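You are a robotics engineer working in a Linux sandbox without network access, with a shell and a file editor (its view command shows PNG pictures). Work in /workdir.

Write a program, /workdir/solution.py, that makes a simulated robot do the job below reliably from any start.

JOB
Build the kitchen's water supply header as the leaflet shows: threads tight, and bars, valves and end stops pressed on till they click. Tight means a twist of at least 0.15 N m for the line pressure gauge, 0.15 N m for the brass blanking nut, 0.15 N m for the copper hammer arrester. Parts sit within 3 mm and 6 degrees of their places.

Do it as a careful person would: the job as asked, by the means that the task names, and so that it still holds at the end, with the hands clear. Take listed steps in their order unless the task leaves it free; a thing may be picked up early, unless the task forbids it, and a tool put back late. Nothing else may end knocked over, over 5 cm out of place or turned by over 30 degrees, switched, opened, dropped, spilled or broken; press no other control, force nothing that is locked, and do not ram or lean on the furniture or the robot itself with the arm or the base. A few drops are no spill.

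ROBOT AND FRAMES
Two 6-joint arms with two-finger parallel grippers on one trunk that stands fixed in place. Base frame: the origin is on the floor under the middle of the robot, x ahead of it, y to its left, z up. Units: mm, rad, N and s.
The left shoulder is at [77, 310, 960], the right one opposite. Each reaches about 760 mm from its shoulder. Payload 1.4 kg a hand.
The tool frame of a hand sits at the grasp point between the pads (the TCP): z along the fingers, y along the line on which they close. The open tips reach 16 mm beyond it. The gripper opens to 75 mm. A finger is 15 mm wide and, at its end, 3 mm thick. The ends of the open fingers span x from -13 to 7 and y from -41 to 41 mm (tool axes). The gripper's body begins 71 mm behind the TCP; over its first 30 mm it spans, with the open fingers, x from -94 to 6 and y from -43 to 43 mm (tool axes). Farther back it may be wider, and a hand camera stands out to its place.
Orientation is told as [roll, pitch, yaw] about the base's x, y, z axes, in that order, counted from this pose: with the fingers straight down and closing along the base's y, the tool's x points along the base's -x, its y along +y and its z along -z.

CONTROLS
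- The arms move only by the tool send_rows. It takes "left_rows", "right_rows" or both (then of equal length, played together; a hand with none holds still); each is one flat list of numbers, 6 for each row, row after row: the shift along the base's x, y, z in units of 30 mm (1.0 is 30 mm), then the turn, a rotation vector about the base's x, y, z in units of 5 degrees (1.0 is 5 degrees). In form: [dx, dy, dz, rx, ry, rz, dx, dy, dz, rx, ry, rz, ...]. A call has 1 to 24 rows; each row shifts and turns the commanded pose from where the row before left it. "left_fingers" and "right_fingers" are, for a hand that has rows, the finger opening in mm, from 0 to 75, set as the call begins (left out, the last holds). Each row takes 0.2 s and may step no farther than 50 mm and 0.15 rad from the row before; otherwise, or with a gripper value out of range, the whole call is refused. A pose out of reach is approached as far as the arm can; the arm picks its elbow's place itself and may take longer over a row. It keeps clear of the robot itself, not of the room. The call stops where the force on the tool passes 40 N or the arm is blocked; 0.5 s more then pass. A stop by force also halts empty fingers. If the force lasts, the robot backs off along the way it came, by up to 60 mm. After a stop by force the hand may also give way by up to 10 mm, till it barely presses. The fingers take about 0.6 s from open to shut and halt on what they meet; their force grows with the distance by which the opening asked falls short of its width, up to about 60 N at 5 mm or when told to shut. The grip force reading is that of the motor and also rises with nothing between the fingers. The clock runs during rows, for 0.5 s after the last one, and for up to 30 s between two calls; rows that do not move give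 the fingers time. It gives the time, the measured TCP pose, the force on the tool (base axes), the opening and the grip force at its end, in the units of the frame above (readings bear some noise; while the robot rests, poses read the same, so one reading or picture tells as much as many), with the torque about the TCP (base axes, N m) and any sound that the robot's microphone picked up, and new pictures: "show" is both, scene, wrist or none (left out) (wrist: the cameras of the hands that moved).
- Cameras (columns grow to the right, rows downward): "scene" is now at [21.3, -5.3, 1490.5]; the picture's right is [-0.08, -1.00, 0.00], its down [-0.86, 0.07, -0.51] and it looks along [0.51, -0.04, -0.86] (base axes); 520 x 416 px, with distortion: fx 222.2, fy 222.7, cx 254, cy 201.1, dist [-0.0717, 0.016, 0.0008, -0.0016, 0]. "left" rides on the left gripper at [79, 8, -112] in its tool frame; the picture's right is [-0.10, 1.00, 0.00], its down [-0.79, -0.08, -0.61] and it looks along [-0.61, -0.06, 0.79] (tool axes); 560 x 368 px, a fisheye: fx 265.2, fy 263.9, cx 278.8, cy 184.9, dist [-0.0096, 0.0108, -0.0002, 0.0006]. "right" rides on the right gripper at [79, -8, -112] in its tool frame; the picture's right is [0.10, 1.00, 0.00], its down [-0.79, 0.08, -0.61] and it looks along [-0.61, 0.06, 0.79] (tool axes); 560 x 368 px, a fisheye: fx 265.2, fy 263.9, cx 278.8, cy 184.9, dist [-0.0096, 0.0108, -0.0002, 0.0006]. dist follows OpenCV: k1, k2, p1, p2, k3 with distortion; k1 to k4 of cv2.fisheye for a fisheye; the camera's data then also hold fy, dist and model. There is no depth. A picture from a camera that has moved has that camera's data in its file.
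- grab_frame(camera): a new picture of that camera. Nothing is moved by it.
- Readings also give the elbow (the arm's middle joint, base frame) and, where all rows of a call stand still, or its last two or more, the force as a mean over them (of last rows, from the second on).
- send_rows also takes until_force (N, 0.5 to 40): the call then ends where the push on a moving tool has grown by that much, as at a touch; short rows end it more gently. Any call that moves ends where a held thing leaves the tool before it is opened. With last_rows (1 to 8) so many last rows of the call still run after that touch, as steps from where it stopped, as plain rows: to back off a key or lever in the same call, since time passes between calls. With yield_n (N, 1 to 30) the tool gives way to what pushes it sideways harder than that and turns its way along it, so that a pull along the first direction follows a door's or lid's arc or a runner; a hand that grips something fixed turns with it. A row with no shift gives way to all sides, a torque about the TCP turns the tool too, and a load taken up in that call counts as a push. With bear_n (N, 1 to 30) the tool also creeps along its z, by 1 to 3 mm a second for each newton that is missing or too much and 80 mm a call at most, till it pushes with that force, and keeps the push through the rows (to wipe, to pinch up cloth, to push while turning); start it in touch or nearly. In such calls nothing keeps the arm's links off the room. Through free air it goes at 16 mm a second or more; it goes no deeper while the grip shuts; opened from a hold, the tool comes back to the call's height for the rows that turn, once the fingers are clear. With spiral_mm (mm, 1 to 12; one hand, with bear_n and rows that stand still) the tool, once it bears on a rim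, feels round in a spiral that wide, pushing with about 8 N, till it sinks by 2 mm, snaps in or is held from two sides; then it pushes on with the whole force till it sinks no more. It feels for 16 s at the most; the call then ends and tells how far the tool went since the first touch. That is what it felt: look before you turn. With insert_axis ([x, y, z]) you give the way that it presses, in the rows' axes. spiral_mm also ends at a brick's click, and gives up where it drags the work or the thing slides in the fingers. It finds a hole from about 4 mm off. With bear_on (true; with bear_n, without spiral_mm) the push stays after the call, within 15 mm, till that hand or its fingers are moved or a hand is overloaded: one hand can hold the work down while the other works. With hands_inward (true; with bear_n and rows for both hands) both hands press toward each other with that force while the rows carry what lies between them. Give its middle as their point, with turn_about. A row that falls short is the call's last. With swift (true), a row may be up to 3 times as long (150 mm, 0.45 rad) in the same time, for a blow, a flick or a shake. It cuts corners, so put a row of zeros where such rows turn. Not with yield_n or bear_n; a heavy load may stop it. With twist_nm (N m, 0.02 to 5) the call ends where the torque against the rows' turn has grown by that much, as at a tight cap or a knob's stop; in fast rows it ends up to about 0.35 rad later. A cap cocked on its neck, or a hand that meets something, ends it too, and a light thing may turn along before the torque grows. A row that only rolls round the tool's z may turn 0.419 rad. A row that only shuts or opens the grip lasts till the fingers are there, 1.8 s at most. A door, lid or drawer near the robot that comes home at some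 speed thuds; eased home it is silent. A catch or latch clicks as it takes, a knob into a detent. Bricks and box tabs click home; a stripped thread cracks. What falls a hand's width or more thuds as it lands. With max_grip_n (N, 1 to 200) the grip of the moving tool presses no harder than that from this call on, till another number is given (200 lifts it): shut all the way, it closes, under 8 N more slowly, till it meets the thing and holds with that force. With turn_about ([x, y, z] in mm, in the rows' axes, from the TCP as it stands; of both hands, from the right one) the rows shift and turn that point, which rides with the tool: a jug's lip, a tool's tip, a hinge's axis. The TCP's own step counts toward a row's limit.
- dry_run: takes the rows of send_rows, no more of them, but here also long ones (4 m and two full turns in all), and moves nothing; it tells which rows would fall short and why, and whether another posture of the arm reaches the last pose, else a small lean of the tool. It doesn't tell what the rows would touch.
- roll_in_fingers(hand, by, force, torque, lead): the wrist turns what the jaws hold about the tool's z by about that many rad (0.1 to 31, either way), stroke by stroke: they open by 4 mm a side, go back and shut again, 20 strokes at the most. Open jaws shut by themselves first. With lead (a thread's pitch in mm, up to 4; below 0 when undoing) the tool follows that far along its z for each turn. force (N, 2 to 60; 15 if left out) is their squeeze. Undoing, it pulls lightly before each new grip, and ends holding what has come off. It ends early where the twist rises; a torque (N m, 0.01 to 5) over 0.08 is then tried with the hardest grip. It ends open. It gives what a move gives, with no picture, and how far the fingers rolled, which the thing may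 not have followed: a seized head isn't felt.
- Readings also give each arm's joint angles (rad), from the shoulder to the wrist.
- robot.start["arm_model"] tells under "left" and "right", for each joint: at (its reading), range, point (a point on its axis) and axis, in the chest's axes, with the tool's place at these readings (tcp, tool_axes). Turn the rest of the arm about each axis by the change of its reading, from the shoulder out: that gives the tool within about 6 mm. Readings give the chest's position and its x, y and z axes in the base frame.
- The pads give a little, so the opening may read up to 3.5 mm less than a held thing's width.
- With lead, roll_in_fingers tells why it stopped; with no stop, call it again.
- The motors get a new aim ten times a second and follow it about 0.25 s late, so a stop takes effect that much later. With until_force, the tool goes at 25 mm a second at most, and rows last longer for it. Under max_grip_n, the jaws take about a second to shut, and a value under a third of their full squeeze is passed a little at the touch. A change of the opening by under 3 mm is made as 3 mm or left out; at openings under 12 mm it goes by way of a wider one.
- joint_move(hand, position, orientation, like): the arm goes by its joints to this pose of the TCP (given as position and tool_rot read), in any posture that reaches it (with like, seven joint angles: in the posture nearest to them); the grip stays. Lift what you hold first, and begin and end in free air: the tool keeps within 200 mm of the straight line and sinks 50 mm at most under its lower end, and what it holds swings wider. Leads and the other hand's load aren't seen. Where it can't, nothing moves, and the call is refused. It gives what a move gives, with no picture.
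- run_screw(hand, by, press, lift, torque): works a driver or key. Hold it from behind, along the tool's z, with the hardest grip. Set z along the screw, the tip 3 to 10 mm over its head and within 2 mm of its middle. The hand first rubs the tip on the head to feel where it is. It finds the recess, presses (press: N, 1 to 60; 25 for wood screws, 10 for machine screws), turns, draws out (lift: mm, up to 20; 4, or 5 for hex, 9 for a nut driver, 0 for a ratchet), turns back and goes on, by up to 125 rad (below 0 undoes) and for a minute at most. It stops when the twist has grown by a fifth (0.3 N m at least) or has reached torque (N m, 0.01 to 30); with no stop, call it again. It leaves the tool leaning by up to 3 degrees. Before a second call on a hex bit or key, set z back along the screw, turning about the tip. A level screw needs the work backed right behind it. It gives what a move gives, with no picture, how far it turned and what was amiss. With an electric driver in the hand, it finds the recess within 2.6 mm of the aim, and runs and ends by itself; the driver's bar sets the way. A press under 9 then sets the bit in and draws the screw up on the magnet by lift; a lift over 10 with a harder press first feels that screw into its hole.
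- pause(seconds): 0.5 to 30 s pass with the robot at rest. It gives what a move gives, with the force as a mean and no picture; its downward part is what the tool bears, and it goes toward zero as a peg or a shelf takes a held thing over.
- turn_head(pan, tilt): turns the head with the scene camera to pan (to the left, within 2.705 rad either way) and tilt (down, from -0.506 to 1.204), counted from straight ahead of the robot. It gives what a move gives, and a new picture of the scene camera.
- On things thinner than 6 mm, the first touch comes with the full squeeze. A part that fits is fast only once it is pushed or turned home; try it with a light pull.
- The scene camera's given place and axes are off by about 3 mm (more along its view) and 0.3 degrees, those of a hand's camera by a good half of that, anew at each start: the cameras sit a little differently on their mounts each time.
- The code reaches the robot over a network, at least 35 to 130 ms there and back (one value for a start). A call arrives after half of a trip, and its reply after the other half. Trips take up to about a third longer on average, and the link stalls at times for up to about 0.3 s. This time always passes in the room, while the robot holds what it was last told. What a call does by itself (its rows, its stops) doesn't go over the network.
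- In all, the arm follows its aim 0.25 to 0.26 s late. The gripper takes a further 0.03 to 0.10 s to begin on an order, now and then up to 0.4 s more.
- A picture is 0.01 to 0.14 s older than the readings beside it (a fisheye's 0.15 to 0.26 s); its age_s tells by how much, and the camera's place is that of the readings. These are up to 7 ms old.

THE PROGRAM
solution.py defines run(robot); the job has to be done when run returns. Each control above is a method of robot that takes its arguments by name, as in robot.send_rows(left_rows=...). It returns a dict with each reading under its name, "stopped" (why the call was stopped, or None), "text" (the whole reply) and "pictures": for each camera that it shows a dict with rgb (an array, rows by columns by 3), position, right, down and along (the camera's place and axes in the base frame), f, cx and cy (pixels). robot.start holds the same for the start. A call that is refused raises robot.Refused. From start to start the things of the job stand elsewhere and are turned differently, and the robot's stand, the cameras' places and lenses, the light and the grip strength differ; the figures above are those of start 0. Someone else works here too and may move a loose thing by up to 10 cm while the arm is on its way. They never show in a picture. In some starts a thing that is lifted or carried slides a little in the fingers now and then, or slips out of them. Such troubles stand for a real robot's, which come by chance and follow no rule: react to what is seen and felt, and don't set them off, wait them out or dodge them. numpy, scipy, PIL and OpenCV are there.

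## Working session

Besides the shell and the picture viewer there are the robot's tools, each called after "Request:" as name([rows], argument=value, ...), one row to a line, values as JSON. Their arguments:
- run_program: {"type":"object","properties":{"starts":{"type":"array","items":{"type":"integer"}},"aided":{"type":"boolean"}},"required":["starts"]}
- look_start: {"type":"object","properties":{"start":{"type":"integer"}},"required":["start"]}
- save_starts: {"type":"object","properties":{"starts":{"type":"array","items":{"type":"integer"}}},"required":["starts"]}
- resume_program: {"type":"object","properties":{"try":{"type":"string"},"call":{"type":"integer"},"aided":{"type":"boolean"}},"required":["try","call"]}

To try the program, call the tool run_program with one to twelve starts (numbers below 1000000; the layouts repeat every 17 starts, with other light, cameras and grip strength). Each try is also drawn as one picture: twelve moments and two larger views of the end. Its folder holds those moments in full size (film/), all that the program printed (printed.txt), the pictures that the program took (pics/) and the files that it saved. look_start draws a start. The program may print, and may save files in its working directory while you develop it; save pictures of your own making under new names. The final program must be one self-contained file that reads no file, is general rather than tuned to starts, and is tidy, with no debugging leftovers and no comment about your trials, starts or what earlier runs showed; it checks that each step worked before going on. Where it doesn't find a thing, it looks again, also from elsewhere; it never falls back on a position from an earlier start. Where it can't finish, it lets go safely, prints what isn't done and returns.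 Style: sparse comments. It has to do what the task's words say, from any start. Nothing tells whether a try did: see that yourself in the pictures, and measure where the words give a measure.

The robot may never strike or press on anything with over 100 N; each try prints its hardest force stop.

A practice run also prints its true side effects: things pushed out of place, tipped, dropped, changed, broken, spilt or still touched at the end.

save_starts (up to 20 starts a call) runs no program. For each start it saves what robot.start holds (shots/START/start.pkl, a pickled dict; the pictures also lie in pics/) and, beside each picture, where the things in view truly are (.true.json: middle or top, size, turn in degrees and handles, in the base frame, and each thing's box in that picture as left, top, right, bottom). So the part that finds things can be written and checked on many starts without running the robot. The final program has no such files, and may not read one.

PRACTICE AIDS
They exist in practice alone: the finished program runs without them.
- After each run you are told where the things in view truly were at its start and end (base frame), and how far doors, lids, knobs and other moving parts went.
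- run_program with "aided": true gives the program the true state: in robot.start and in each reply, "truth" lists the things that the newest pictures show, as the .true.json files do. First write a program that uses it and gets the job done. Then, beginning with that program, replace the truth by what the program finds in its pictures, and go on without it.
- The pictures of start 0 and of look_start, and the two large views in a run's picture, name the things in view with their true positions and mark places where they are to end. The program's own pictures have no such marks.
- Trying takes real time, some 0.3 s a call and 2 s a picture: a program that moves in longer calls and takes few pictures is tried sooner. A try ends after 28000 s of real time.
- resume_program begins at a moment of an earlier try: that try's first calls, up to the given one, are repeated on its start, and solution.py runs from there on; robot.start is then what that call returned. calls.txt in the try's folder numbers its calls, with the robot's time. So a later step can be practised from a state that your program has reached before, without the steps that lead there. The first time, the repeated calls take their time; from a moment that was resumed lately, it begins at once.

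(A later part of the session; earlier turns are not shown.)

View /workdir/v/a.png

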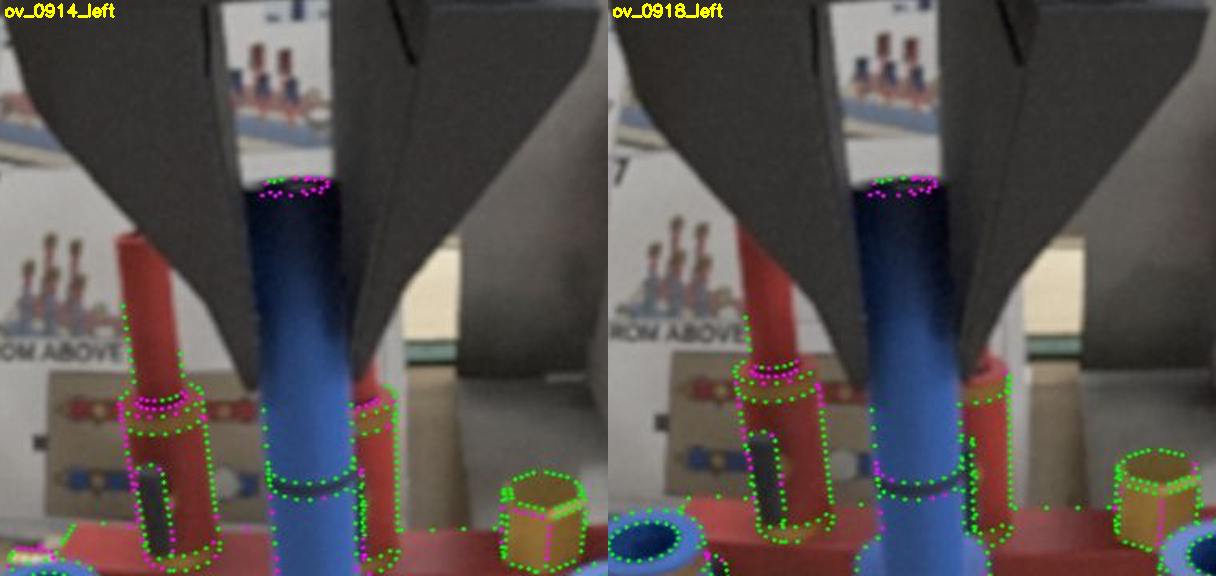

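```bash
cd /workdir; ls; wc -l src/*; cat solution.py; cd dev; timeout 500 python3 mock.py 025_start74/ck_stock.pkl | tail -5 | cut -c1-200
```

```text
build.py
dev
pics
runs
shots
solution.py
src
start0
up.py
v
   208 src/a_base.py
   233 src/b_shapes.py
   345 src/c_world.py
   335 src/d_arm.py
   148 src/e_plan.py
   382 src/f_work.py
   298 src/g_find.py
   184 src/h_job.py
  2133 total
import sys; sys.path.insert(0,'/workdir/dev')
from harness import *
def run(robot): full(robot,most=9,until=2600)
  #860 t=1373.89999999999 press stop 4 [0. 0. 0.] [-0.4 -0.5  2.8 -0.2 -0.2 -0.2]
  #861 t=1375.2999999999902 press stop 9 [0. 0. 0.] [ 0.6  0.5 -3.6  0.3  0.3  0.2]
  #862 t=1376.6999999999903 press stop 14 [0. 0. 0.] [-0.4 -0.6  2.8 -0.2 -0.2 -0.1]
  #866 t=1381.5999999999901 bearings left 0 0 998
  #866 t=1381.5999999999901 check stop [0. 0. 0.] [ 0.   0.  50.1]
```

```bash
cd /workdir; cat src/f_work.py
```

```text
# ---------------------------------------------------------------- handling

# How far over its seat a part first meets its mate, and below what height it has surely slipped in.
MATES = dict(bar=(21, 17), valve=(18, 14.8), pipe=(21, 15.5), stop=(18.6, 13.5),
             nut=(11.4, 9.9), gauge=(11.4, 9.9), arrester=(11.4, 9.9))
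PITCH = 1.5
LEANING = [spread(0.2, [1.5, 1.5, 1]), spread([0.7, 0.7, 0.3], [4, 4, 1])]


class Lost(Trouble):
    """A thing isn't where it was thought to be."""

    def __init__(self, thing, how):
        super().__init__(f"the {thing.name} {how}")
        self.thing = thing


def orbit(T, centre, angle, step=8):
    count = int(abs(angle) / DEG / step + 0.99)
    return [upright(centre, a) @ pose(-centre) @ T for a in np.linspace(0, angle, count + 1)[1:]]


def downward(forces):
    return -np.outer(forces, np.eye(6)[2])


def offsets(thing, seat):
    """Where a part's foot, or both ends of a bar, lie from the seat."""
    points = np.outer((-120, 120) if thing.kind == "bar" else 0, EX)
    return apply(inverse(seat) @ thing.T, points) - points


def height_over(thing, seat):
    return offsets(thing, seat)[:, 2].max()


def mated(thing, seat):
    play = dict(bar=6, stop=10).get(thing.kind, 4)
    return (stands(thing.T) and norm(offsets(thing, seat)[:, :2], axis=1).max() < play
            and height_over(thing, seat) < MATES[thing.kind][1])


def is_tight(twists):
    """Whether these twists beyond the free run, in N m, end well over what is asked."""
    return any(len(twists) >= count and np.mean(twists[-count:]) > least and twists[-1] > least
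               for count, least in ((1, 0.4), (3, 0.27), (6, 0.19)))


def resting_doubts(thing):
    if thing.kind == "bar":
        return [spread([1, 1, 0.3], 0.3), spread([4, 4, 2], 2)]
    if abs(thing.T[2, 2]) > 0.95:
        return [spread([1, 1, 0.2], [0.3, 0.3, 2]), spread([4, 4, 1], [3, 3, 15])]
    arm = lever(-thing.T[:3, :3] @ thing.shape.middle)
    return [arm @ doubt @ arm.T for doubt in (spread([1, 1, 0.3], 2), spread([4, 4, 2], 8))]


def grip_doubt(arm, thing, slide, pivot, across):
    """A thing in the fingers may slide along the pads and pivot between them, but hardly move across them."""
    M = lever(thing.p - apply(arm.T, PINCH)) @ both(arm.T[:3, :3])
    return M @ spread([slide, across, slide], [across, pivot, across]) @ M.T


class Hands(Rig):
    def __init__(self, robot):
        super().__init__(robot)
        self.known_grasps, self.unknown_ends, self.taken_from = {}, set(), None

    @property
    def board(self):
        return self.world.things[0]

    def go_home(self, arm):
        if norm(arm.T[:3, 3] - arm.home[:3, 3]) > 30:
            arm.go(arm.home, self.relief())

    def clear_for(self, arm):
        self.go_home(self.left if arm is self.right else self.right)

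    def spot(self, shot, thing, doubts):
        """Tells if a shot shows a thing within one of these doubts about its pose, and learns from it."""
        frame, fits = thing.frame, []
        for level, doubt in enumerate(doubts):
            thing.frame = frame
            self.rehome(thing, thing.holder, doubt)
            found = self.world.match([shot], [thing], (6, 3, 1.5) if level else (3, 1.5))
            fits.append((quality(found) - 0.05 * level, thing.frame, found))
            if quality(found) > 0.58:
                break
        _, thing.frame, found = max(fits, key=lambda fit: fit[0])
        if quality(found) > 0.38:
            self.world.accept(found)
        else:
            thing.frame = frame
        self.trace("spot", thing, [round(100 * quality(fit[2])) for fit in fits])
        return quality(found) > 0.38

    def find_lever(self, shot, thing):
        """Turns a valve about its axis where a shot shows its lever elsewhere than expected."""
        T, scenery, spins, scores = thing.frame.value, self.world.scenery(shot), np.arange(-12, 13) * 4 * DEG, []
        for spin in spins:
            thing.frame.value = T @ upright(0, spin)
            outline = Outline(shot, thing, scenery, 2)
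            black = (outline.paints == PAINT["black"]).any(0)
            likely = black.any() and (spin == 0 or not would_roll(thing, thing.T))
            scores.append((outline.scores(np.zeros((1, 6)), 2.5)[0] - 0.3) @ black if likely else 0)
        thing.frame.value = T
        self.trace("lever", thing, spins[np.argmax(scores)] / DEG, max(scores), max(scores[11:14]))
        if max(scores) > max(scores[11:14]) + 4:
            turn = both(thing.T[:3, :3])
            self.rehome(thing, thing.holder, turn @ spread(0.3, [0.5, 0.5, 5]) @ turn.T)
            thing.frame.value = thing.frame.value @ upright(0, spins[np.argmax(scores)])
            self.world.accept(self.world.match([shot], [thing], (3, 1.5)))

    def get_bearings(self, shot, near):
        """Learns from the things around. Where they fit badly, the arm has strayed from its model and is placed anew."""
        arm, world = shot.arm, self.world
        found, base = world.match([shot], near), arm.base
        if quality(found) < 0.52:
            arm.base = world.add(Frame(base.value), spread(4, 0.1), [(base, np.eye(6))])
            again = world.match([shot], near, (6, 3, 1.5))
            self.trace("bearings", arm, round(100 * quality(found)), round(100 * quality(again)), sum(s.count for s in again))
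            if quality(again) > max(quality(found) + 0.1, 0.5):
                found = again
            else:
                arm.base = base
        world.accept([s for s in found if s.held > 0.4 * s.count])

    def look(self, arm, doubts):
        """Takes a picture of the things that are in doubt and of what stands around. Tells if it shows the first."""
        shot = self.shoot(arm)
        self.get_bearings(shot, [t for t in self.world.things if t not in doubts and norm(t.p - arm.T[:3, 3]) < 200 + t.shape.reach])
        seen = [self.spot(shot, thing, levels) for thing, levels in doubts.items()]
        for thing in itertools.compress(doubts, seen):
            if thing.kind == "valve":
                self.find_lever(shot, thing)
        self.settle()
        self.shown(shot, list(doubts))
        return seen[0]

    def grasps(self, thing):
        key = thing.name, stands(thing.T)
        if key not in self.known_grasps:
            self.known_grasps[key] = Grasps(thing, key[1])
        return self.known_grasps[key]

    def plan(self, thing, goal, toll=2):
        starts = [thing.T]
        if not stands(thing.T) and (thing in self.unknown_ends):
            starts.append(end_over_end(thing, thing.T))
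        return first_leg(self.arms, thing, starts, self.grasps(thing), goal, self.board, self.relief([thing]), toll)

    def swap_ends(self, thing):
        self.attach(thing, thing, end_over_end(thing, thing.T), spread(0.1, 0.1))

    def opening(self, arm, thing, poses):
        """The finger gap that leaves the most room around a thing."""
        relief, width = self.relief([thing]), span(thing, inverse(thing.T) @ poses[0])
        spares = np.array([7, 10, 14, 18, 24, 30][:6 if stands(thing.T) else 4])
        fingers = [hand_points(width + spare, arm.sign)[:FINGER_POINTS] for spare in spares]
        room = np.minimum(spares / 2, [relief.clearance(carried(np.array(poses), points)).min() + 2 for points in fingers])
        return min(75, width + spares[np.argmax(room + spares / 100)])

    def reach(self, arm, thing, grasp, gap):
        """Brings the open fingers around a thing, if a look from above it finds it in place."""
        self.clear_for(arm)
        relief, tool = self.relief(), thing.T @ grasp
        top = apply(thing.T, thing.shape.corners)[:, 2].max() - apply(tool, PINCH)[2]
        way = np.array(arm.way_out(tool, relief, arm.skin(gap), 3)[:max(4, int(top / 9) + 5)])
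        arm.go(way[-1], relief, gap)
        if not self.look(arm, {thing: resting_doubts(thing)}):
            raise Lost(thing, "isn't where it was")
        if thing.kind != "bar" and (thing.kind != "valve" or lies(thing.T)):
            grasp = spin_between(grasp, inverse(thing.T) @ tool) @ grasp
        way = [shifted(thing.T @ grasp, T[:3, 3] - tool[:3, 3]) for T in way[::-1]]
        tool = way[-1]
        if self.leeway(arm, tool, [thing]) < -1:
            raise Trouble(f"the {thing.name} has to be taken another way")
        way = [T for T in way if arm.ease(T) > -3]
        arm.play_path(subdivide([arm.T, way[0]], 12, 6) + way[1:], rest=1, free=True)
        arm.creep(tool, 1.4, point=PINCH)

    def take(self, arm, thing, grasp):
        self.reach(arm, thing, grasp, self.opening(arm, thing, [thing.T @ grasp]))
        arm.set_fingers(0)
        self.taken_from = thing.T
        doubt = grip_doubt(arm, thing, 0.3, 0.5, 1.2) if stands(thing.T) else grip_doubt(arm, thing, 1, 2, 2)
        self.rehome(thing, arm, doubt + spread(0.01, [0.01, 0.01, 1.5]))
        self.check_grip(arm)

    def check_grip(self, arm):
        thing = arm.load
        if arm.gap < min(WIDTHS[thing.kind], span(thing, inverse(thing.frame.value))) - 7:
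            self.rehome(thing, None, spread(1, 1))
            raise Lost(thing, "isn't in the fingers")

    def check_load(self, arm, mate=None):
        self.check_grip(arm)
        thing = arm.load
        doubts = {thing: [grip_doubt(arm, thing, *level) for level in ((0.4, 0.5, 0.2), (5, 3, 0.7), (12, 12, 3))]}
        if mate and mate.kind == "pipe":
            doubts[mate] = LEANING
        if not self.look(arm, doubts):
            raise Trouble(f"the {thing.name} can't be made out in the fingers")

    def release(self, arm, T):
        """Takes the force off the held thing, lets go of it and rises clear."""
        thing = arm.load
        arm.push(T, [0, 0, -WEIGHTS[thing.kind]], 2 + int(abs(arm.wrench[2]) / 5))
        gap = self.opening(arm, thing, [T])
        self.rehome(thing, None, spread(0.7, 1))
        arm.wrench = np.zeros(6)
        arm.set_fingers(gap)
        self.withdraw(arm, T)

    def withdraw(self, arm, T):
        way = arm.way_out(T, self.relief(), arm.skin(), 3)
        arm.play_path(way[1:] or way, rest=1, free=True)

    @staticmethod
    def holding(arm, T, height=0.0, aside=0.0):
        """The tool's pose that puts the held thing at this pose, or over it."""
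        return shifted(T, EZ * height + aside) @ inverse(arm.load.frame.value)

    def leeway(self, arm, tools, without=()):
        """The lesser of the joints' ease and of the room around the hand, at each of these poses."""
        return np.minimum(arm.ease(tools), arm.room(tools, self.relief(without), hand_points(arm.gap + 7 * arm.shut, arm.sign)))

    def set_down(self, arm, T):
        thing = arm.load
        arm.go(self.holding(arm, T, 14), self.relief())
        self.check_load(arm)
        if self.leeway(arm, self.holding(arm, T, 3)) < 0:
            raise Trouble(f"the {thing.name} sits badly in the fingers")
        self.land(arm, T)

    def land(self, arm, T):
        thing = arm.load
        arm.follow([self.holding(arm, T, 4)], mm=4, free=True)
        arm.play_path([self.holding(arm, T, h) for h in (2, 0, -1, -1)], downward([0, 0, 1, 2]))
        self.release(arm, self.holding(arm, T))
        T = shifted(T, (apply(thing.T, thing.shape.middle) - apply(T, thing.shape.middle)) * [1, 1, 0])
        self.attach(thing, self.board, T, spread([1.2, 1.2, 0.4], [0.2, 0.2, 2]))
        if not self.look(arm, {thing: resting_doubts(thing)}):
            raise Lost(thing, "didn't stay where it was put")

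    def put_away(self, arm):
        """Sets the held thing down wherever the present grip allows."""
        thing = arm.load
        choices = rests(thing, self.board, self.relief(), True) + [(self.taken_from, np.where(YAWS > 0, np.inf, 20))]
        poses = np.array([T @ SPINS for T, _ in choices]).reshape(-1, 4, 4)
        tools = poses @ inverse(thing.frame.value)
        costs = np.ravel([extra for _, extra in choices]) + 30 / np.maximum(self.leeway(arm, tools), 0.01) + tools[:, 2, 2]
        arm.go(self.holding(arm, poses[costs.argmin()], 14), self.relief())
        self.land(arm, poses[costs.argmin()])

    def descend(self, arm, T):
        """Comes straight down to where the held thing should meet its mate, and bears on it lightly."""
        arm.follow([shifted(T, EZ * 4)], mm=4, free=True)
        arm.creep(shifted(T, EZ * 4), point=arm.load.frame.value[:3, 3])
        if arm.load.kind == "bar":
            depths, forces = (-1.5, 1, 3, 5, 8, 10), (0, 0, 0.5, 1, 1, 1)
        else:
            depths, forces = (-1.5, 1, 1, 1, 1, 1), (0, 0, 1, 2.5, 4, 4)
        arm.play_path([shifted(T, -EZ * depth) for depth in depths], downward(forces), rest=1)

    def lower(self, arm, place, mate):
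        """Brings the held thing down on its mate, trying around the aim till it slips in."""
        thing = arm.load
        lip, hover = MATES[thing.kind][0], 20 if thing.kind == "stop" else 11
        arm.go(self.holding(arm, place(), lip + hover), self.relief())
        for attempt in range(12):
            self.check_load(arm, mate)
            if self.leeway(arm, self.holding(arm, place(), 3)) < 0:
                raise Trouble(f"the {thing.name} sits badly in the fingers")
            sight = unit(thing.p - arm.stance.carry(arm.mount)[0][:3, 3])
            aside = rot(EZ * heading(sight)) @ (RING[9 * attempt % 20] * [2, 1, 0]) * np.clip(0.3 * (attempt - 1), 0, 1.8)
            if mate.kind == "pipe":
                aside += (apply(mate.T, 2 * mate.shape.middle) - place()[:3, 3]) * [1, 1, 0]
            T = self.holding(arm, place(), lip, aside)
            self.descend(arm, T)
            self.trace("lower", thing, attempt, aside, difference(thing.T, place()))
            self.check_load(arm)
            self.trace("lower", thing, attempt, aside, difference(thing.T, place()))
            if mated(thing, place()):
                return
            # A picture tells the distance of a held thing poorly; the height at which it met the rim tells it better.
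            error = lip + 0.4 - height_over(thing, place())
            if thing.kind != "bar" and 0.8 < abs(error) < 6:
                shift = 0.7 * error * sight / min(sight[2], -0.4)
                thing.frame.value = shifted(thing.frame.value, shift @ arm.T[:3, :3])
            arm.push(T, [0, 0, 0], 2)
            arm.follow([shifted(T, EZ * hover)], mm=6, free=True, rest=1)
        raise Trouble(f"the {thing.name} doesn't go in")

    def press(self, arm, place):
        """Pushes the held thing home, harder and harder till it clicks; a pipe only has to reach its stop."""
        thing, loose = arm.load, False
        if thing.kind == "bar" and thing not in self.clicked:
            arm.follow([self.holding(arm, place(), 8)], mm=4, free=True)
            self.check_load(arm)
            arm.creep(self.holding(arm, place(), 7), 1.0, point=thing.frame.value[:3, 3])
        T = self.holding(arm, place())
        try:
            for force in (4, 9, 14, 19, 24, 28, 32):
                path = blend(arm.T, T, 3) + [T] * 2 if force == 4 else [T] * 3
                forces = np.linspace(-arm.wrench[2], force, len(path) + 1)[1:] if force > 4 else (1, 1, 1, 2.5, 4)
                arm.play_path(path, downward(forces), rest=1)
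                self.trace("press", thing, force, arm.force, difference(thing.T, place()))
                loose |= force == 9 and thing.kind == "valve" and height_over(thing, place()) < 2.5
                if thing in self.clicked or thing.kind == "pipe" and force >= 9 or loose and force >= 19:
                    break
        except Stopped as stop:
            print(f"pressing the {thing.name}: {stop}")
        self.check_grip(arm)
        self.release(arm, T)

    def catch_thread(self, arm, place):
        """Gives the held part a first turn while bearing on it."""
        path = np.array(orbit(self.holding(arm, place(), height_over(arm.load, place())), place()[:3, 3], -60 * DEG, 6))
        path = path[:max(2, np.cumprod(self.leeway(arm, path) > 1.5).sum())]
        arm.play_path(path, downward([4] * len(path)))
        self.check_load(arm)
        self.release(arm, path[-1])

    def best_stroke(self, thing, seat):
        grasps, relief, choices = self.grasps(thing), self.relief([thing]), []
        for arm in self.arms:
            costs = grasps.base + np.maximum(*(grasps.around(arm, upright(p), relief) for p in (thing.p, seat[:3, 3])))
            for steps in (3, 4, 6, 9, 12):
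                stroke = over_stroke(costs, steps)
                choices.append((stroke.min() + 20 / steps, arm, grasps.poses[best(stroke)], YAWS[steps]))
        return min(choices, key=lambda choice: choice[0])[1:]

    def stroke(self, arm, start, centre, angle, twists, free_twist):
        """Grips and turns clockwise, noting the twist. Once the free twist is given, it goes in short pieces and ends where it is tight."""
        arm.set_fingers(0)
        path = orbit(start, centre, -angle, 8 if free_twist is None else 4)
        for piece in [[start] + path] if free_twist is None else [path[i:i + 2] for i in range(0, len(path), 2)]:
            arm.play_path(piece, downward([3] * len(piece)))
            twists.append(arm.torque[2] + cross(arm.T[:3, 3] - centre, arm.force)[2] / 1000)
            self.trace("turn", arm, difference(arm.T, piece[-1]), arm.torque[2] * 10, twists[-1] * 10, arm.force, arm.gap)
            if free_twist is not None and is_tight(np.array(twists) - free_twist):
                return piece[-1], True
        return path[-1], False

    def screw(self, thing, place):
        """Turns a part that has caught its thread, stroke by stroke, till it is tight twice in a row."""
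        arm, grasp, angle = self.best_stroke(thing, place())
        height = height_over(thing, place())
        start = pose(place()[:3, 3] + EZ * height) @ grasp
        gap = self.opening(arm, thing, orbit(start, place()[:3, 3], -angle))
        self.trace("stroke", thing, arm.side, apply(grasp, PINCH), angle / DEG, gap)
        self.reach(arm, thing, inverse(thing.T) @ start, gap)
        free, last, lowest, idle, was_tight = [0.08], [], np.inf, 0, False
        for count in itertools.count(1):
            centre = place()[:3, 3]
            start = pose(centre + EZ * max(height, 0)) @ grasp
            arm.creep(start, 3, point=PINCH)
            if height < 1:
                end, tight = self.stroke(arm, start, centre, angle, last, min(np.median(free), 0.15))
            else:
                end, tight = self.stroke(arm, start, centre, angle, free, None)
            turned = wrap(heading(start[:3, 1]) - heading(end[:3, 1]))
            arm.push(end, [0, 0, 0], 1, fingers=gap)
            arm.play_path([end] + orbit(end, centre, turned), rest=1, free=True)
            height, idle = height - PITCH * turned / (2 * np.pi), idle + turned
            thing.frame.value = upright([*thing.p[:2], centre[2] + height], heading(thing.T[:3, 0]) - turned)
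            if count % 4 == 0 or height < 1.5:
                doubts = [spread([0.3, 0.3, 1], [1, 1, 15]), spread(2, [3, 3, 20])]
                if not self.look(arm, {thing: doubts}) or not mated(thing, place()):
                    raise Lost(thing, "has left its thread")
                height = height_over(thing, place())
                if height < lowest - 0.5:
                    lowest, idle = height, 0
            self.trace("screw", thing, count, height, int(tight), idle / DEG, np.median(free) * 10)
            if tight and was_tight or idle > 3.2 * np.pi:
                break
            was_tight = tight
        self.withdraw(arm, start)
        if height > 1.2:
            raise Trouble(f"the {thing.name} doesn't run down its thread")
```

```bash
cd /workdir; cat src/h_job.py; cat src/e_plan.py
```

```text
# ---------------------------------------------------------------- the job

OUTLETS = (("red", 1), ("red", 0), ("blue", 1), ("blue", 2), ("blue", 0))
STEPS = ([("bar", "red", None), ("bar", "blue", None), ("nut", "red", 2), ("gauge", "blue", 3)]
         + [("valve", *outlet) for outlet in OUTLETS] + [("arrester", "red", 3)]
         + [(kind, *outlet) for kind in ("pipe", "stop") for outlet in OUTLETS])
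ATTEMPTS = 10
SEAT_OVER_VALVE = dict(pipe=37.0, stop=93.4)
DOUBTS_ON_MATE = dict(bar=spread([0.8, 0.8, 1], 0.4), valve=spread([0.4, 0.4, 1], [0.7, 0.7, 3]),
                      pipe=spread([0.3, 0.3, 0.4], [2, 2, 5]), stop=spread([2, 2, 0.7], [2, 2, 5]))


def part_for(step):
    kind, row, _ = step
    return kind, row if kind in ("bar", "valve", "pipe") else ""


def describe(step):
    kind, row, port = step
    return f"the {row} bar" if port is None else f"the {kind} at port {port + 1} of the {row} bar"


class Job(Finder):
    def __init__(self, robot):
        super().__init__(robot)
        self.parts, self.fitted = [], {}

    def take_stock(self):
        shots = self.survey()
        self.parts = [t for t in self.world.things if t.kind not in FLATS]
        missing = [part_for(step) for step in STEPS]
        for thing in self.parts:
            missing.remove((thing.kind, thing.colour))
        # Parts with colours of their own come first, so that their brass isn't taken for the nut or a stop.
        for part in sorted(missing, key=lambda part: ("bar", "arrester", "gauge", "valve", "pipe", "nut", "stop").index(part[0])):
            self.parts.append(new_thing(*part))
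            try:
                self.find(self.parts[-1], shots)
            except Trouble as trouble:
                self.recover(trouble)
        self.settle()

    def mate(self, step):
        kind, row, port = step
        if kind == "bar":
            return self.board
        return self.fitted[dict(pipe=("valve", row, port), stop=("pipe", row, port)).get(kind, ("bar", row, None))]

    def seat(self, step):
        kind, row, port = step
        if kind == "bar":
            return self.board.T @ upright([ROW if row == "red" else -ROW, 0, 8.4], -np.pi / 2)
        if kind in SEAT_OVER_VALVE:
            return upright(apply(self.fitted["valve", row, port].T, EZ * SEAT_OVER_VALVE[kind]))
        return self.mate(step).T @ upright([PORTS[port], 0, 27.8], -np.pi / 2)

    def in_place(self, thing, seat):
        off, turn = offsets(thing, seat), rotvec((inverse(seat) @ thing.T)[:3, :3])
        self.trace("check", thing, off, turn / DEG)
        if thing.kind == "pipe":
            return mated(thing, seat) and off[0, 2] < 3
        return (norm(off[:, :2], axis=1).max() < 2.7 and off[:, 2].max() < (2.8 if thing in self.clicked else 1.8)
                and angle_between(thing.T[:3, 2], EZ) < 5.5 * DEG and (thing.kind == "stop" or abs(turn[2]) < 5 * DEG))

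    def choose(self, step):
        """The loose part for this step that is the easiest to bring."""
        loose = [t for t in self.parts if (t.kind, t.colour) == part_for(step) and t not in self.fitted.values()]
        known = [t for t in loose if t in self.world.things]
        handy = [t for t in known if stands(t.T)] or known or loose[:1]
        return handy[0] if len(handy) == 1 else min(handy, key=lambda t: self.plan(t, self.seat(step)).cost)

    def fetch(self, thing, step):
        """Takes a part in a grip that suits its seat. Gives the arm, and the place as it is known at any time."""
        for toll in (2, 3, 4, 6, 8, 12, 16, 24):
            leg = self.plan(thing, self.seat(step), toll)
            self.trace("leg", thing, leg)
            if not np.isfinite(leg.cost):
                break
            if leg.start[:3, 2] @ thing.T[:3, 2] < 0:
                self.swap_ends(thing)
            end, seat = leg.end, self.seat(step)
            self.take(leg.arm, thing, leg.grasp)
            if thing.kind != "bar" and (thing.kind != "valve" or not leg.final and not lies(end)):
                end = end @ spin_between(inverse(thing.frame.value), leg.grasp)
            if leg.final:
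                return leg.arm, lambda: self.seat(step) @ inverse(seat) @ end
            self.set_down(leg.arm, end)
        raise Trouble(f"there is no way to take the {thing.name}")

    def push_on(self, thing, step):
        started = mated(thing, self.seat(step))
        if not started:
            self.clicked.discard(thing)
        arm, place = self.fetch(thing, step)
        if not started:
            self.lower(arm, place, self.mate(step))
        self.press(arm, place)
        self.attach(thing, self.mate(step), place(), DOUBTS_ON_MATE[thing.kind])
        doubts = {thing: [spread(0.1, 0.1), spread([2, 2, 5], 1 if thing.kind == "bar" else 4)]}
        if thing.kind == "stop":
            doubts[self.mate(step)] = LEANING
        if not self.look(arm, doubts):
            raise Lost(thing, "didn't stay on")
        if not self.in_place(thing, self.seat(step)):
            raise Trouble(f"the {thing.name} isn't home")
        if thing.kind != "pipe" and thing not in self.clicked:
            # A valve looks alike at both ends, but the wrong one slides home without a click.
            if thing.kind == "valve":
                self.swap_ends(thing)
                self.unknown_ends.discard(thing)
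            raise Trouble(f"the {thing.name} hasn't clicked")

    def screw_on(self, thing, step):
        if not mated(thing, self.seat(step)):
            arm, place = self.fetch(thing, step)
            self.lower(arm, place, self.mate(step))
            self.catch_thread(arm, place)
        self.screw(thing, lambda: self.seat(step))

    def empty_hand(self, arm):
        if arm.load:
            arm.set_fingers(0)
            self.check_grip(arm)
            self.put_away(arm)
        elif arm.shut:
            self.let_go(arm)

    def let_go(self, arm):
        if arm.load:
            self.rehome(arm.load, None, spread(2, 3))
        arm.set_fingers(arm.gap + 10)
        self.withdraw(arm, arm.T)

    def recover(self, trouble, tries=3):
        """Gets both hands empty and clear."""
        print(trouble)
        if isinstance(trouble, Lost) and trouble.thing in self.world.things:
            self.world.things.remove(trouble.thing)
        try:
            for arm in self.arms:
                if tries:
                    self.empty_hand(arm)
                elif arm.shut:
                    self.let_go(arm)
        except Trouble as further:
            if tries:
                self.recover(further, tries - 1)

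    def mount(self, step):
        thing, vain_searches = self.choose(step), 0
        for _ in range(ATTEMPTS):
            try:
                if thing not in self.world.things:
                    self.find(thing)
                (self.screw_on if thing.kind in THREADED else self.push_on)(thing, step)
                self.fitted[step] = thing
                return
            except Trouble as trouble:
                self.recover(trouble)
            vain_searches += not thing.frame
            if vain_searches == 2:
                break
        raise Trouble(f"{describe(step)} won't go on")

    def stand_back(self):
        for arm in self.arms:
            try:
                self.go_home(arm)
            except Trouble as trouble:
                print(trouble)


def run(robot):
    job = Job(robot)
    try:
        job.take_stock()
        for step in STEPS:
            job.mount(step)
    except Exception as trouble:
        job.recover(trouble)
    if job.world.things:
        job.stand_back()
    left = [describe(step) for step in STEPS if step not in job.fitted]
    print("Not done: " + ", ".join(left) if left else "The header is built.")
# ---------------------------------------------------------------- choosing grasps

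PINCH, SHALLOW_PINCH = np.array([-1, 0, 8.0]), np.array([1, 0, 11.5])
YAWS = np.arange(36) * 10 * DEG
SPINS = np.array([upright(0, yaw) for yaw in YAWS])
TURNED = (np.arange(36)[:, None] + np.arange(36)) % 36
WIDTHS = dict(bar=15.4, nut=27, gauge=49.2, arrester=24.6, valve=26, pipe=15.4, stop=24.6)
HEIGHTS = dict(nut=(14, 17, 20), gauge=(39, 43), arrester=(45, 60, 75), valve=(40, 46, 52), pipe=(52, 60, 68), stop=(16, 20))
LYING_HEIGHTS = dict(nut=(11.5, 14, 17), gauge=(39, 43), arrester=(45, 60), valve=(2, 15, 29, 40, 46, 53.6, 56), pipe=(20, 37, 52, 60), stop=(13, 16, 20))
THREADED = ("nut", "gauge", "arrester")


def stands(T):
    return T[2, 2] > 0.95


def lies(T):
    return abs(T[2, 2]) < 0.7


def spin_between(A, B):
    """The turn about a thing's axis that brings one grasp of it nearest to another."""
    M = B[:3, :3] @ A[:3, :3].T
    return upright(0, np.arctan2(M[1, 0] - M[0, 1], M[0, 0] + M[1, 1]))


def would_roll(thing, T):
    """A valve that lies free rolls till its lever is level or lower."""
    return thing.kind == "valve" and not thing.holder and lies(T) and 0.15 < T[2, 0] < 0.75


def end_over_end(thing, T):
    return T @ pose(EZ * 2 * thing.shape.middle[2], rot(EX * np.pi))


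def span(thing, grasp):
    """How wide a thing is between the pads: across it, or from end to end."""
    return 2 * thing.shape.middle[2] if abs(grasp[2, 1]) > 0.8 else WIDTHS[thing.kind]


def pinch_points(thing, standing):
    """Where the pads may take a thing, and what speaks against each place."""
    if thing.kind == "bar":
        return [((PORTS[i], 0, 41), 0) for i in (1, 2) if FITTINGS[thing.colour][i] == "valve"]
    if standing:
        return [((0, 0, z), 0.25 * i * i) for i, z in enumerate(HEIGHTS[thing.kind])]
    return [((0, 0, z), float(not 3 < z < 2 * thing.shape.middle[2] - 3)) for z in LYING_HEIGHTS[thing.kind]]


def over_stroke(costs, steps):
    """The worst cost on a clockwise stroke of so many yaw steps."""
    return costs[..., (np.arange(36)[:, None] - np.arange(steps + 1)) % 36].max(-1)


def best(costs):
    return np.unravel_index(costs.argmin(), costs.shape)


class Grasps:
    """The ways to hold a thing, each at all yaws around it, with a cost for each."""

    def __init__(self, thing, standing):
        tilts = np.arange(0, 76, 5) if standing else np.arange(-180, 180, 7.5)
        pinches = [(PINCH, 0)] + [(SHALLOW_PINCH, 1 if standing else 2)] * (not standing or thing.kind in ("nut", "stop"))
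        ways = [(pose(point) @ SPINS @ tool_pose(0, 0, tilt * DEG) @ pose(-pinch), cost + more)
                for point, cost in pinch_points(thing, standing) for pinch, more in pinches for tilt in tilts]
        if not standing and thing.kind in ("valve", "stop", "nut"):
            ways += [(pose(EZ * thing.shape.middle[2]) @ SPINS @ pose(-EY * pinch[2] * way, rot(EX * way * np.pi / 2) @ FINGERS_DOWN), 1 + more)
                     for way in (1, -1) for pinch, more in pinches]
        self.poses = np.array([poses for poses, _ in ways])
        self.widths = np.array([span(thing, G) for G in self.poses[:, 0]])
        hands = {width: [hand_shape(width + spare) for spare in (5, 16)] for width in set(self.widths)}
        room = np.array([np.min([hand.distance((thing.shape.skin - G[:, None, :3, 3]) @ G[:, :3, :3]) for hand in hands[width]], (0, 2))
                         for G, width in zip(self.poses, self.widths)])
        self.base = np.where(room > 0.3, np.array([cost for _, cost in ways])[:, None], np.inf)

    def around(self, arm, T, relief):
        """What speaks against each grasp of a thing at this pose, from the reach and the room there."""
        tools = T @ self.poses
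        tilt, lean = np.arccos(np.clip(-tools[..., 2, 2], -1, 1)), abs(tools[..., 2, 1])
        ease, room, able = np.zeros(tilt.shape), np.zeros(tilt.shape), (tilt < 76 * DEG) & (lean < 0.45)
        ease[able] = np.minimum(arm.ease(tools[able]), arm.ease(pose(EZ * 35) @ tools[able]) + 2)
        for width in set(self.widths):
            able = (ease > 1) & (self.widths == width)[:, None]
            room[able] = arm.room(tools[able], relief, hand_points(width + 7, arm.sign))
        with np.errstate(divide="ignore"):
            return (5 / np.maximum(ease - 1, 0)) ** 2 + (4 / np.maximum(room, 0)) ** 2 + 0.2 * tilt ** 2 + 8 * lean ** 2


class Leg:
    """One trip of a thing in one hand; it ends at the thing's place or at a rest on the way."""

    def __init__(self, cost, start, arm, grasp, end, final):
        self.cost, self.start, self.arm, self.grasp, self.end, self.final = cost, start, arm, grasp, end, final


def rests(thing, board, relief, any_way):
    """Free places on the bench where a thing can be left for a new grasp, each with a cost for every spin about its axis."""
    def free(poses, footprint):
        points = np.array([apply(T, footprint) for T in poses])
        x, y, _ = np.moveaxis(points - board.p, -1, 0)
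        clear = (relief.over(points)[..., -1] < board.p[2] - 16) & (x > -228) & (abs(y) < 530)
        return list(itertools.compress(poses, clear.all(1)))

    def thinned(poses, count):
        return poses[::len(poses) // count + 1]

    if thing.kind == "bar":
        poses = [upright(board.p + [x, y, -18], yaw) for x in (-205, -170, -135, -70) for y in range(-510, 511, 60) for yaw in YAWS[::3]]
        return [(T, np.where(YAWS > 0, np.inf, 0)) for T in thinned(free(poses, thing.shape.skin), 60)]
    poses = [upright(board.p + [x, y, -18]) for x in (-150, -190) for y in range(-160, 161, 40)]
    spots = free(poses, RING * WIDTHS[thing.kind] * 0.7)
    if not any_way:
        return [(T, np.zeros(36)) for T in spots]
    found = [(T, np.zeros(36)) for T in thinned(spots, 6)]
    if thing.kind in ("valve", "stop", "nut", "gauge") and thing.T[2, 2] < -0.7:
        found += [(end_over_end(thing, T), np.zeros(36)) for T in thinned(spots, 4)]
    on_side = pose(EZ * WIDTHS[thing.kind] / 2, rot(EY * np.pi / 2)) @ pose(-EZ * thing.shape.middle[2])
    for spot, yaw in itertools.product(thinned(free(poses, RING * thing.shape.reach), 3), YAWS[::3]):
        T = spot @ upright(0, yaw) @ on_side
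        rolls = (abs((T @ SPINS)[:, 2, 0] + 0.17) > 0.2) & (thing.kind == "valve")
        found.append((T, np.where(rolls, np.inf, 1 + np.sin(yaw) ** 2)))
    return found


def first_leg(arms, thing, starts, grasps, goal, board, relief, toll):
    """The first trip on the cheapest way from one of the starts to the goal, by rests that each cost a toll."""
    def costs(T):
        return np.array([grasps.around(arm, T, relief) for arm in arms], np.float32)

    taking, stations = np.array([grasps.base + costs(T) for T in starts]), []
    spins = np.where((YAWS > 0) & (thing.kind in ("bar", "valve")), np.inf, 0)
    # Only from the front does the hand's camera tell well how a valve's lever is turned.
    blind = (thing.kind == "valve") & (unit((grasps.poses @ arms[0].given_mount)[..., :2, 3])[..., 0] < 0.72)
    ends = [(goal, over_stroke(costs(goal), 3 * (thing.kind in THREADED)) + 30 * blind, spins)]
    for count in range(5):
        onward = np.min([(table[..., TURNED[:, left < np.inf]] + left[left < np.inf]).min(-1, initial=np.inf)
                         for _, table, left in ends], 0)
        if count == 4 or (taking + onward).min() < 1 + toll * (count + 1):
            break
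        stations = stations or [(T, costs(T), extra) for T, extra in rests(thing, board, relief, not stands(thing.T))]
        leaving = (grasps.base + onward).astype(np.float32)
        useful = np.isfinite(leaving).any(-1)
        ends[1:] = [(T, table, toll + extra + (table[useful][:, TURNED] + leaving[useful][:, None]).min((0, 2), initial=np.inf))
                    for T, table, extra in stations]
    start, a, n, i = best(taking + onward)
    end, spin = best(np.array([table[a, n, TURNED[i]] + left for _, table, left in ends]))
    return Leg((taking + onward).min(), starts[start], arms[a], grasps.poses[n, i], ends[end][0] @ SPINS[spin], end == 0)
```

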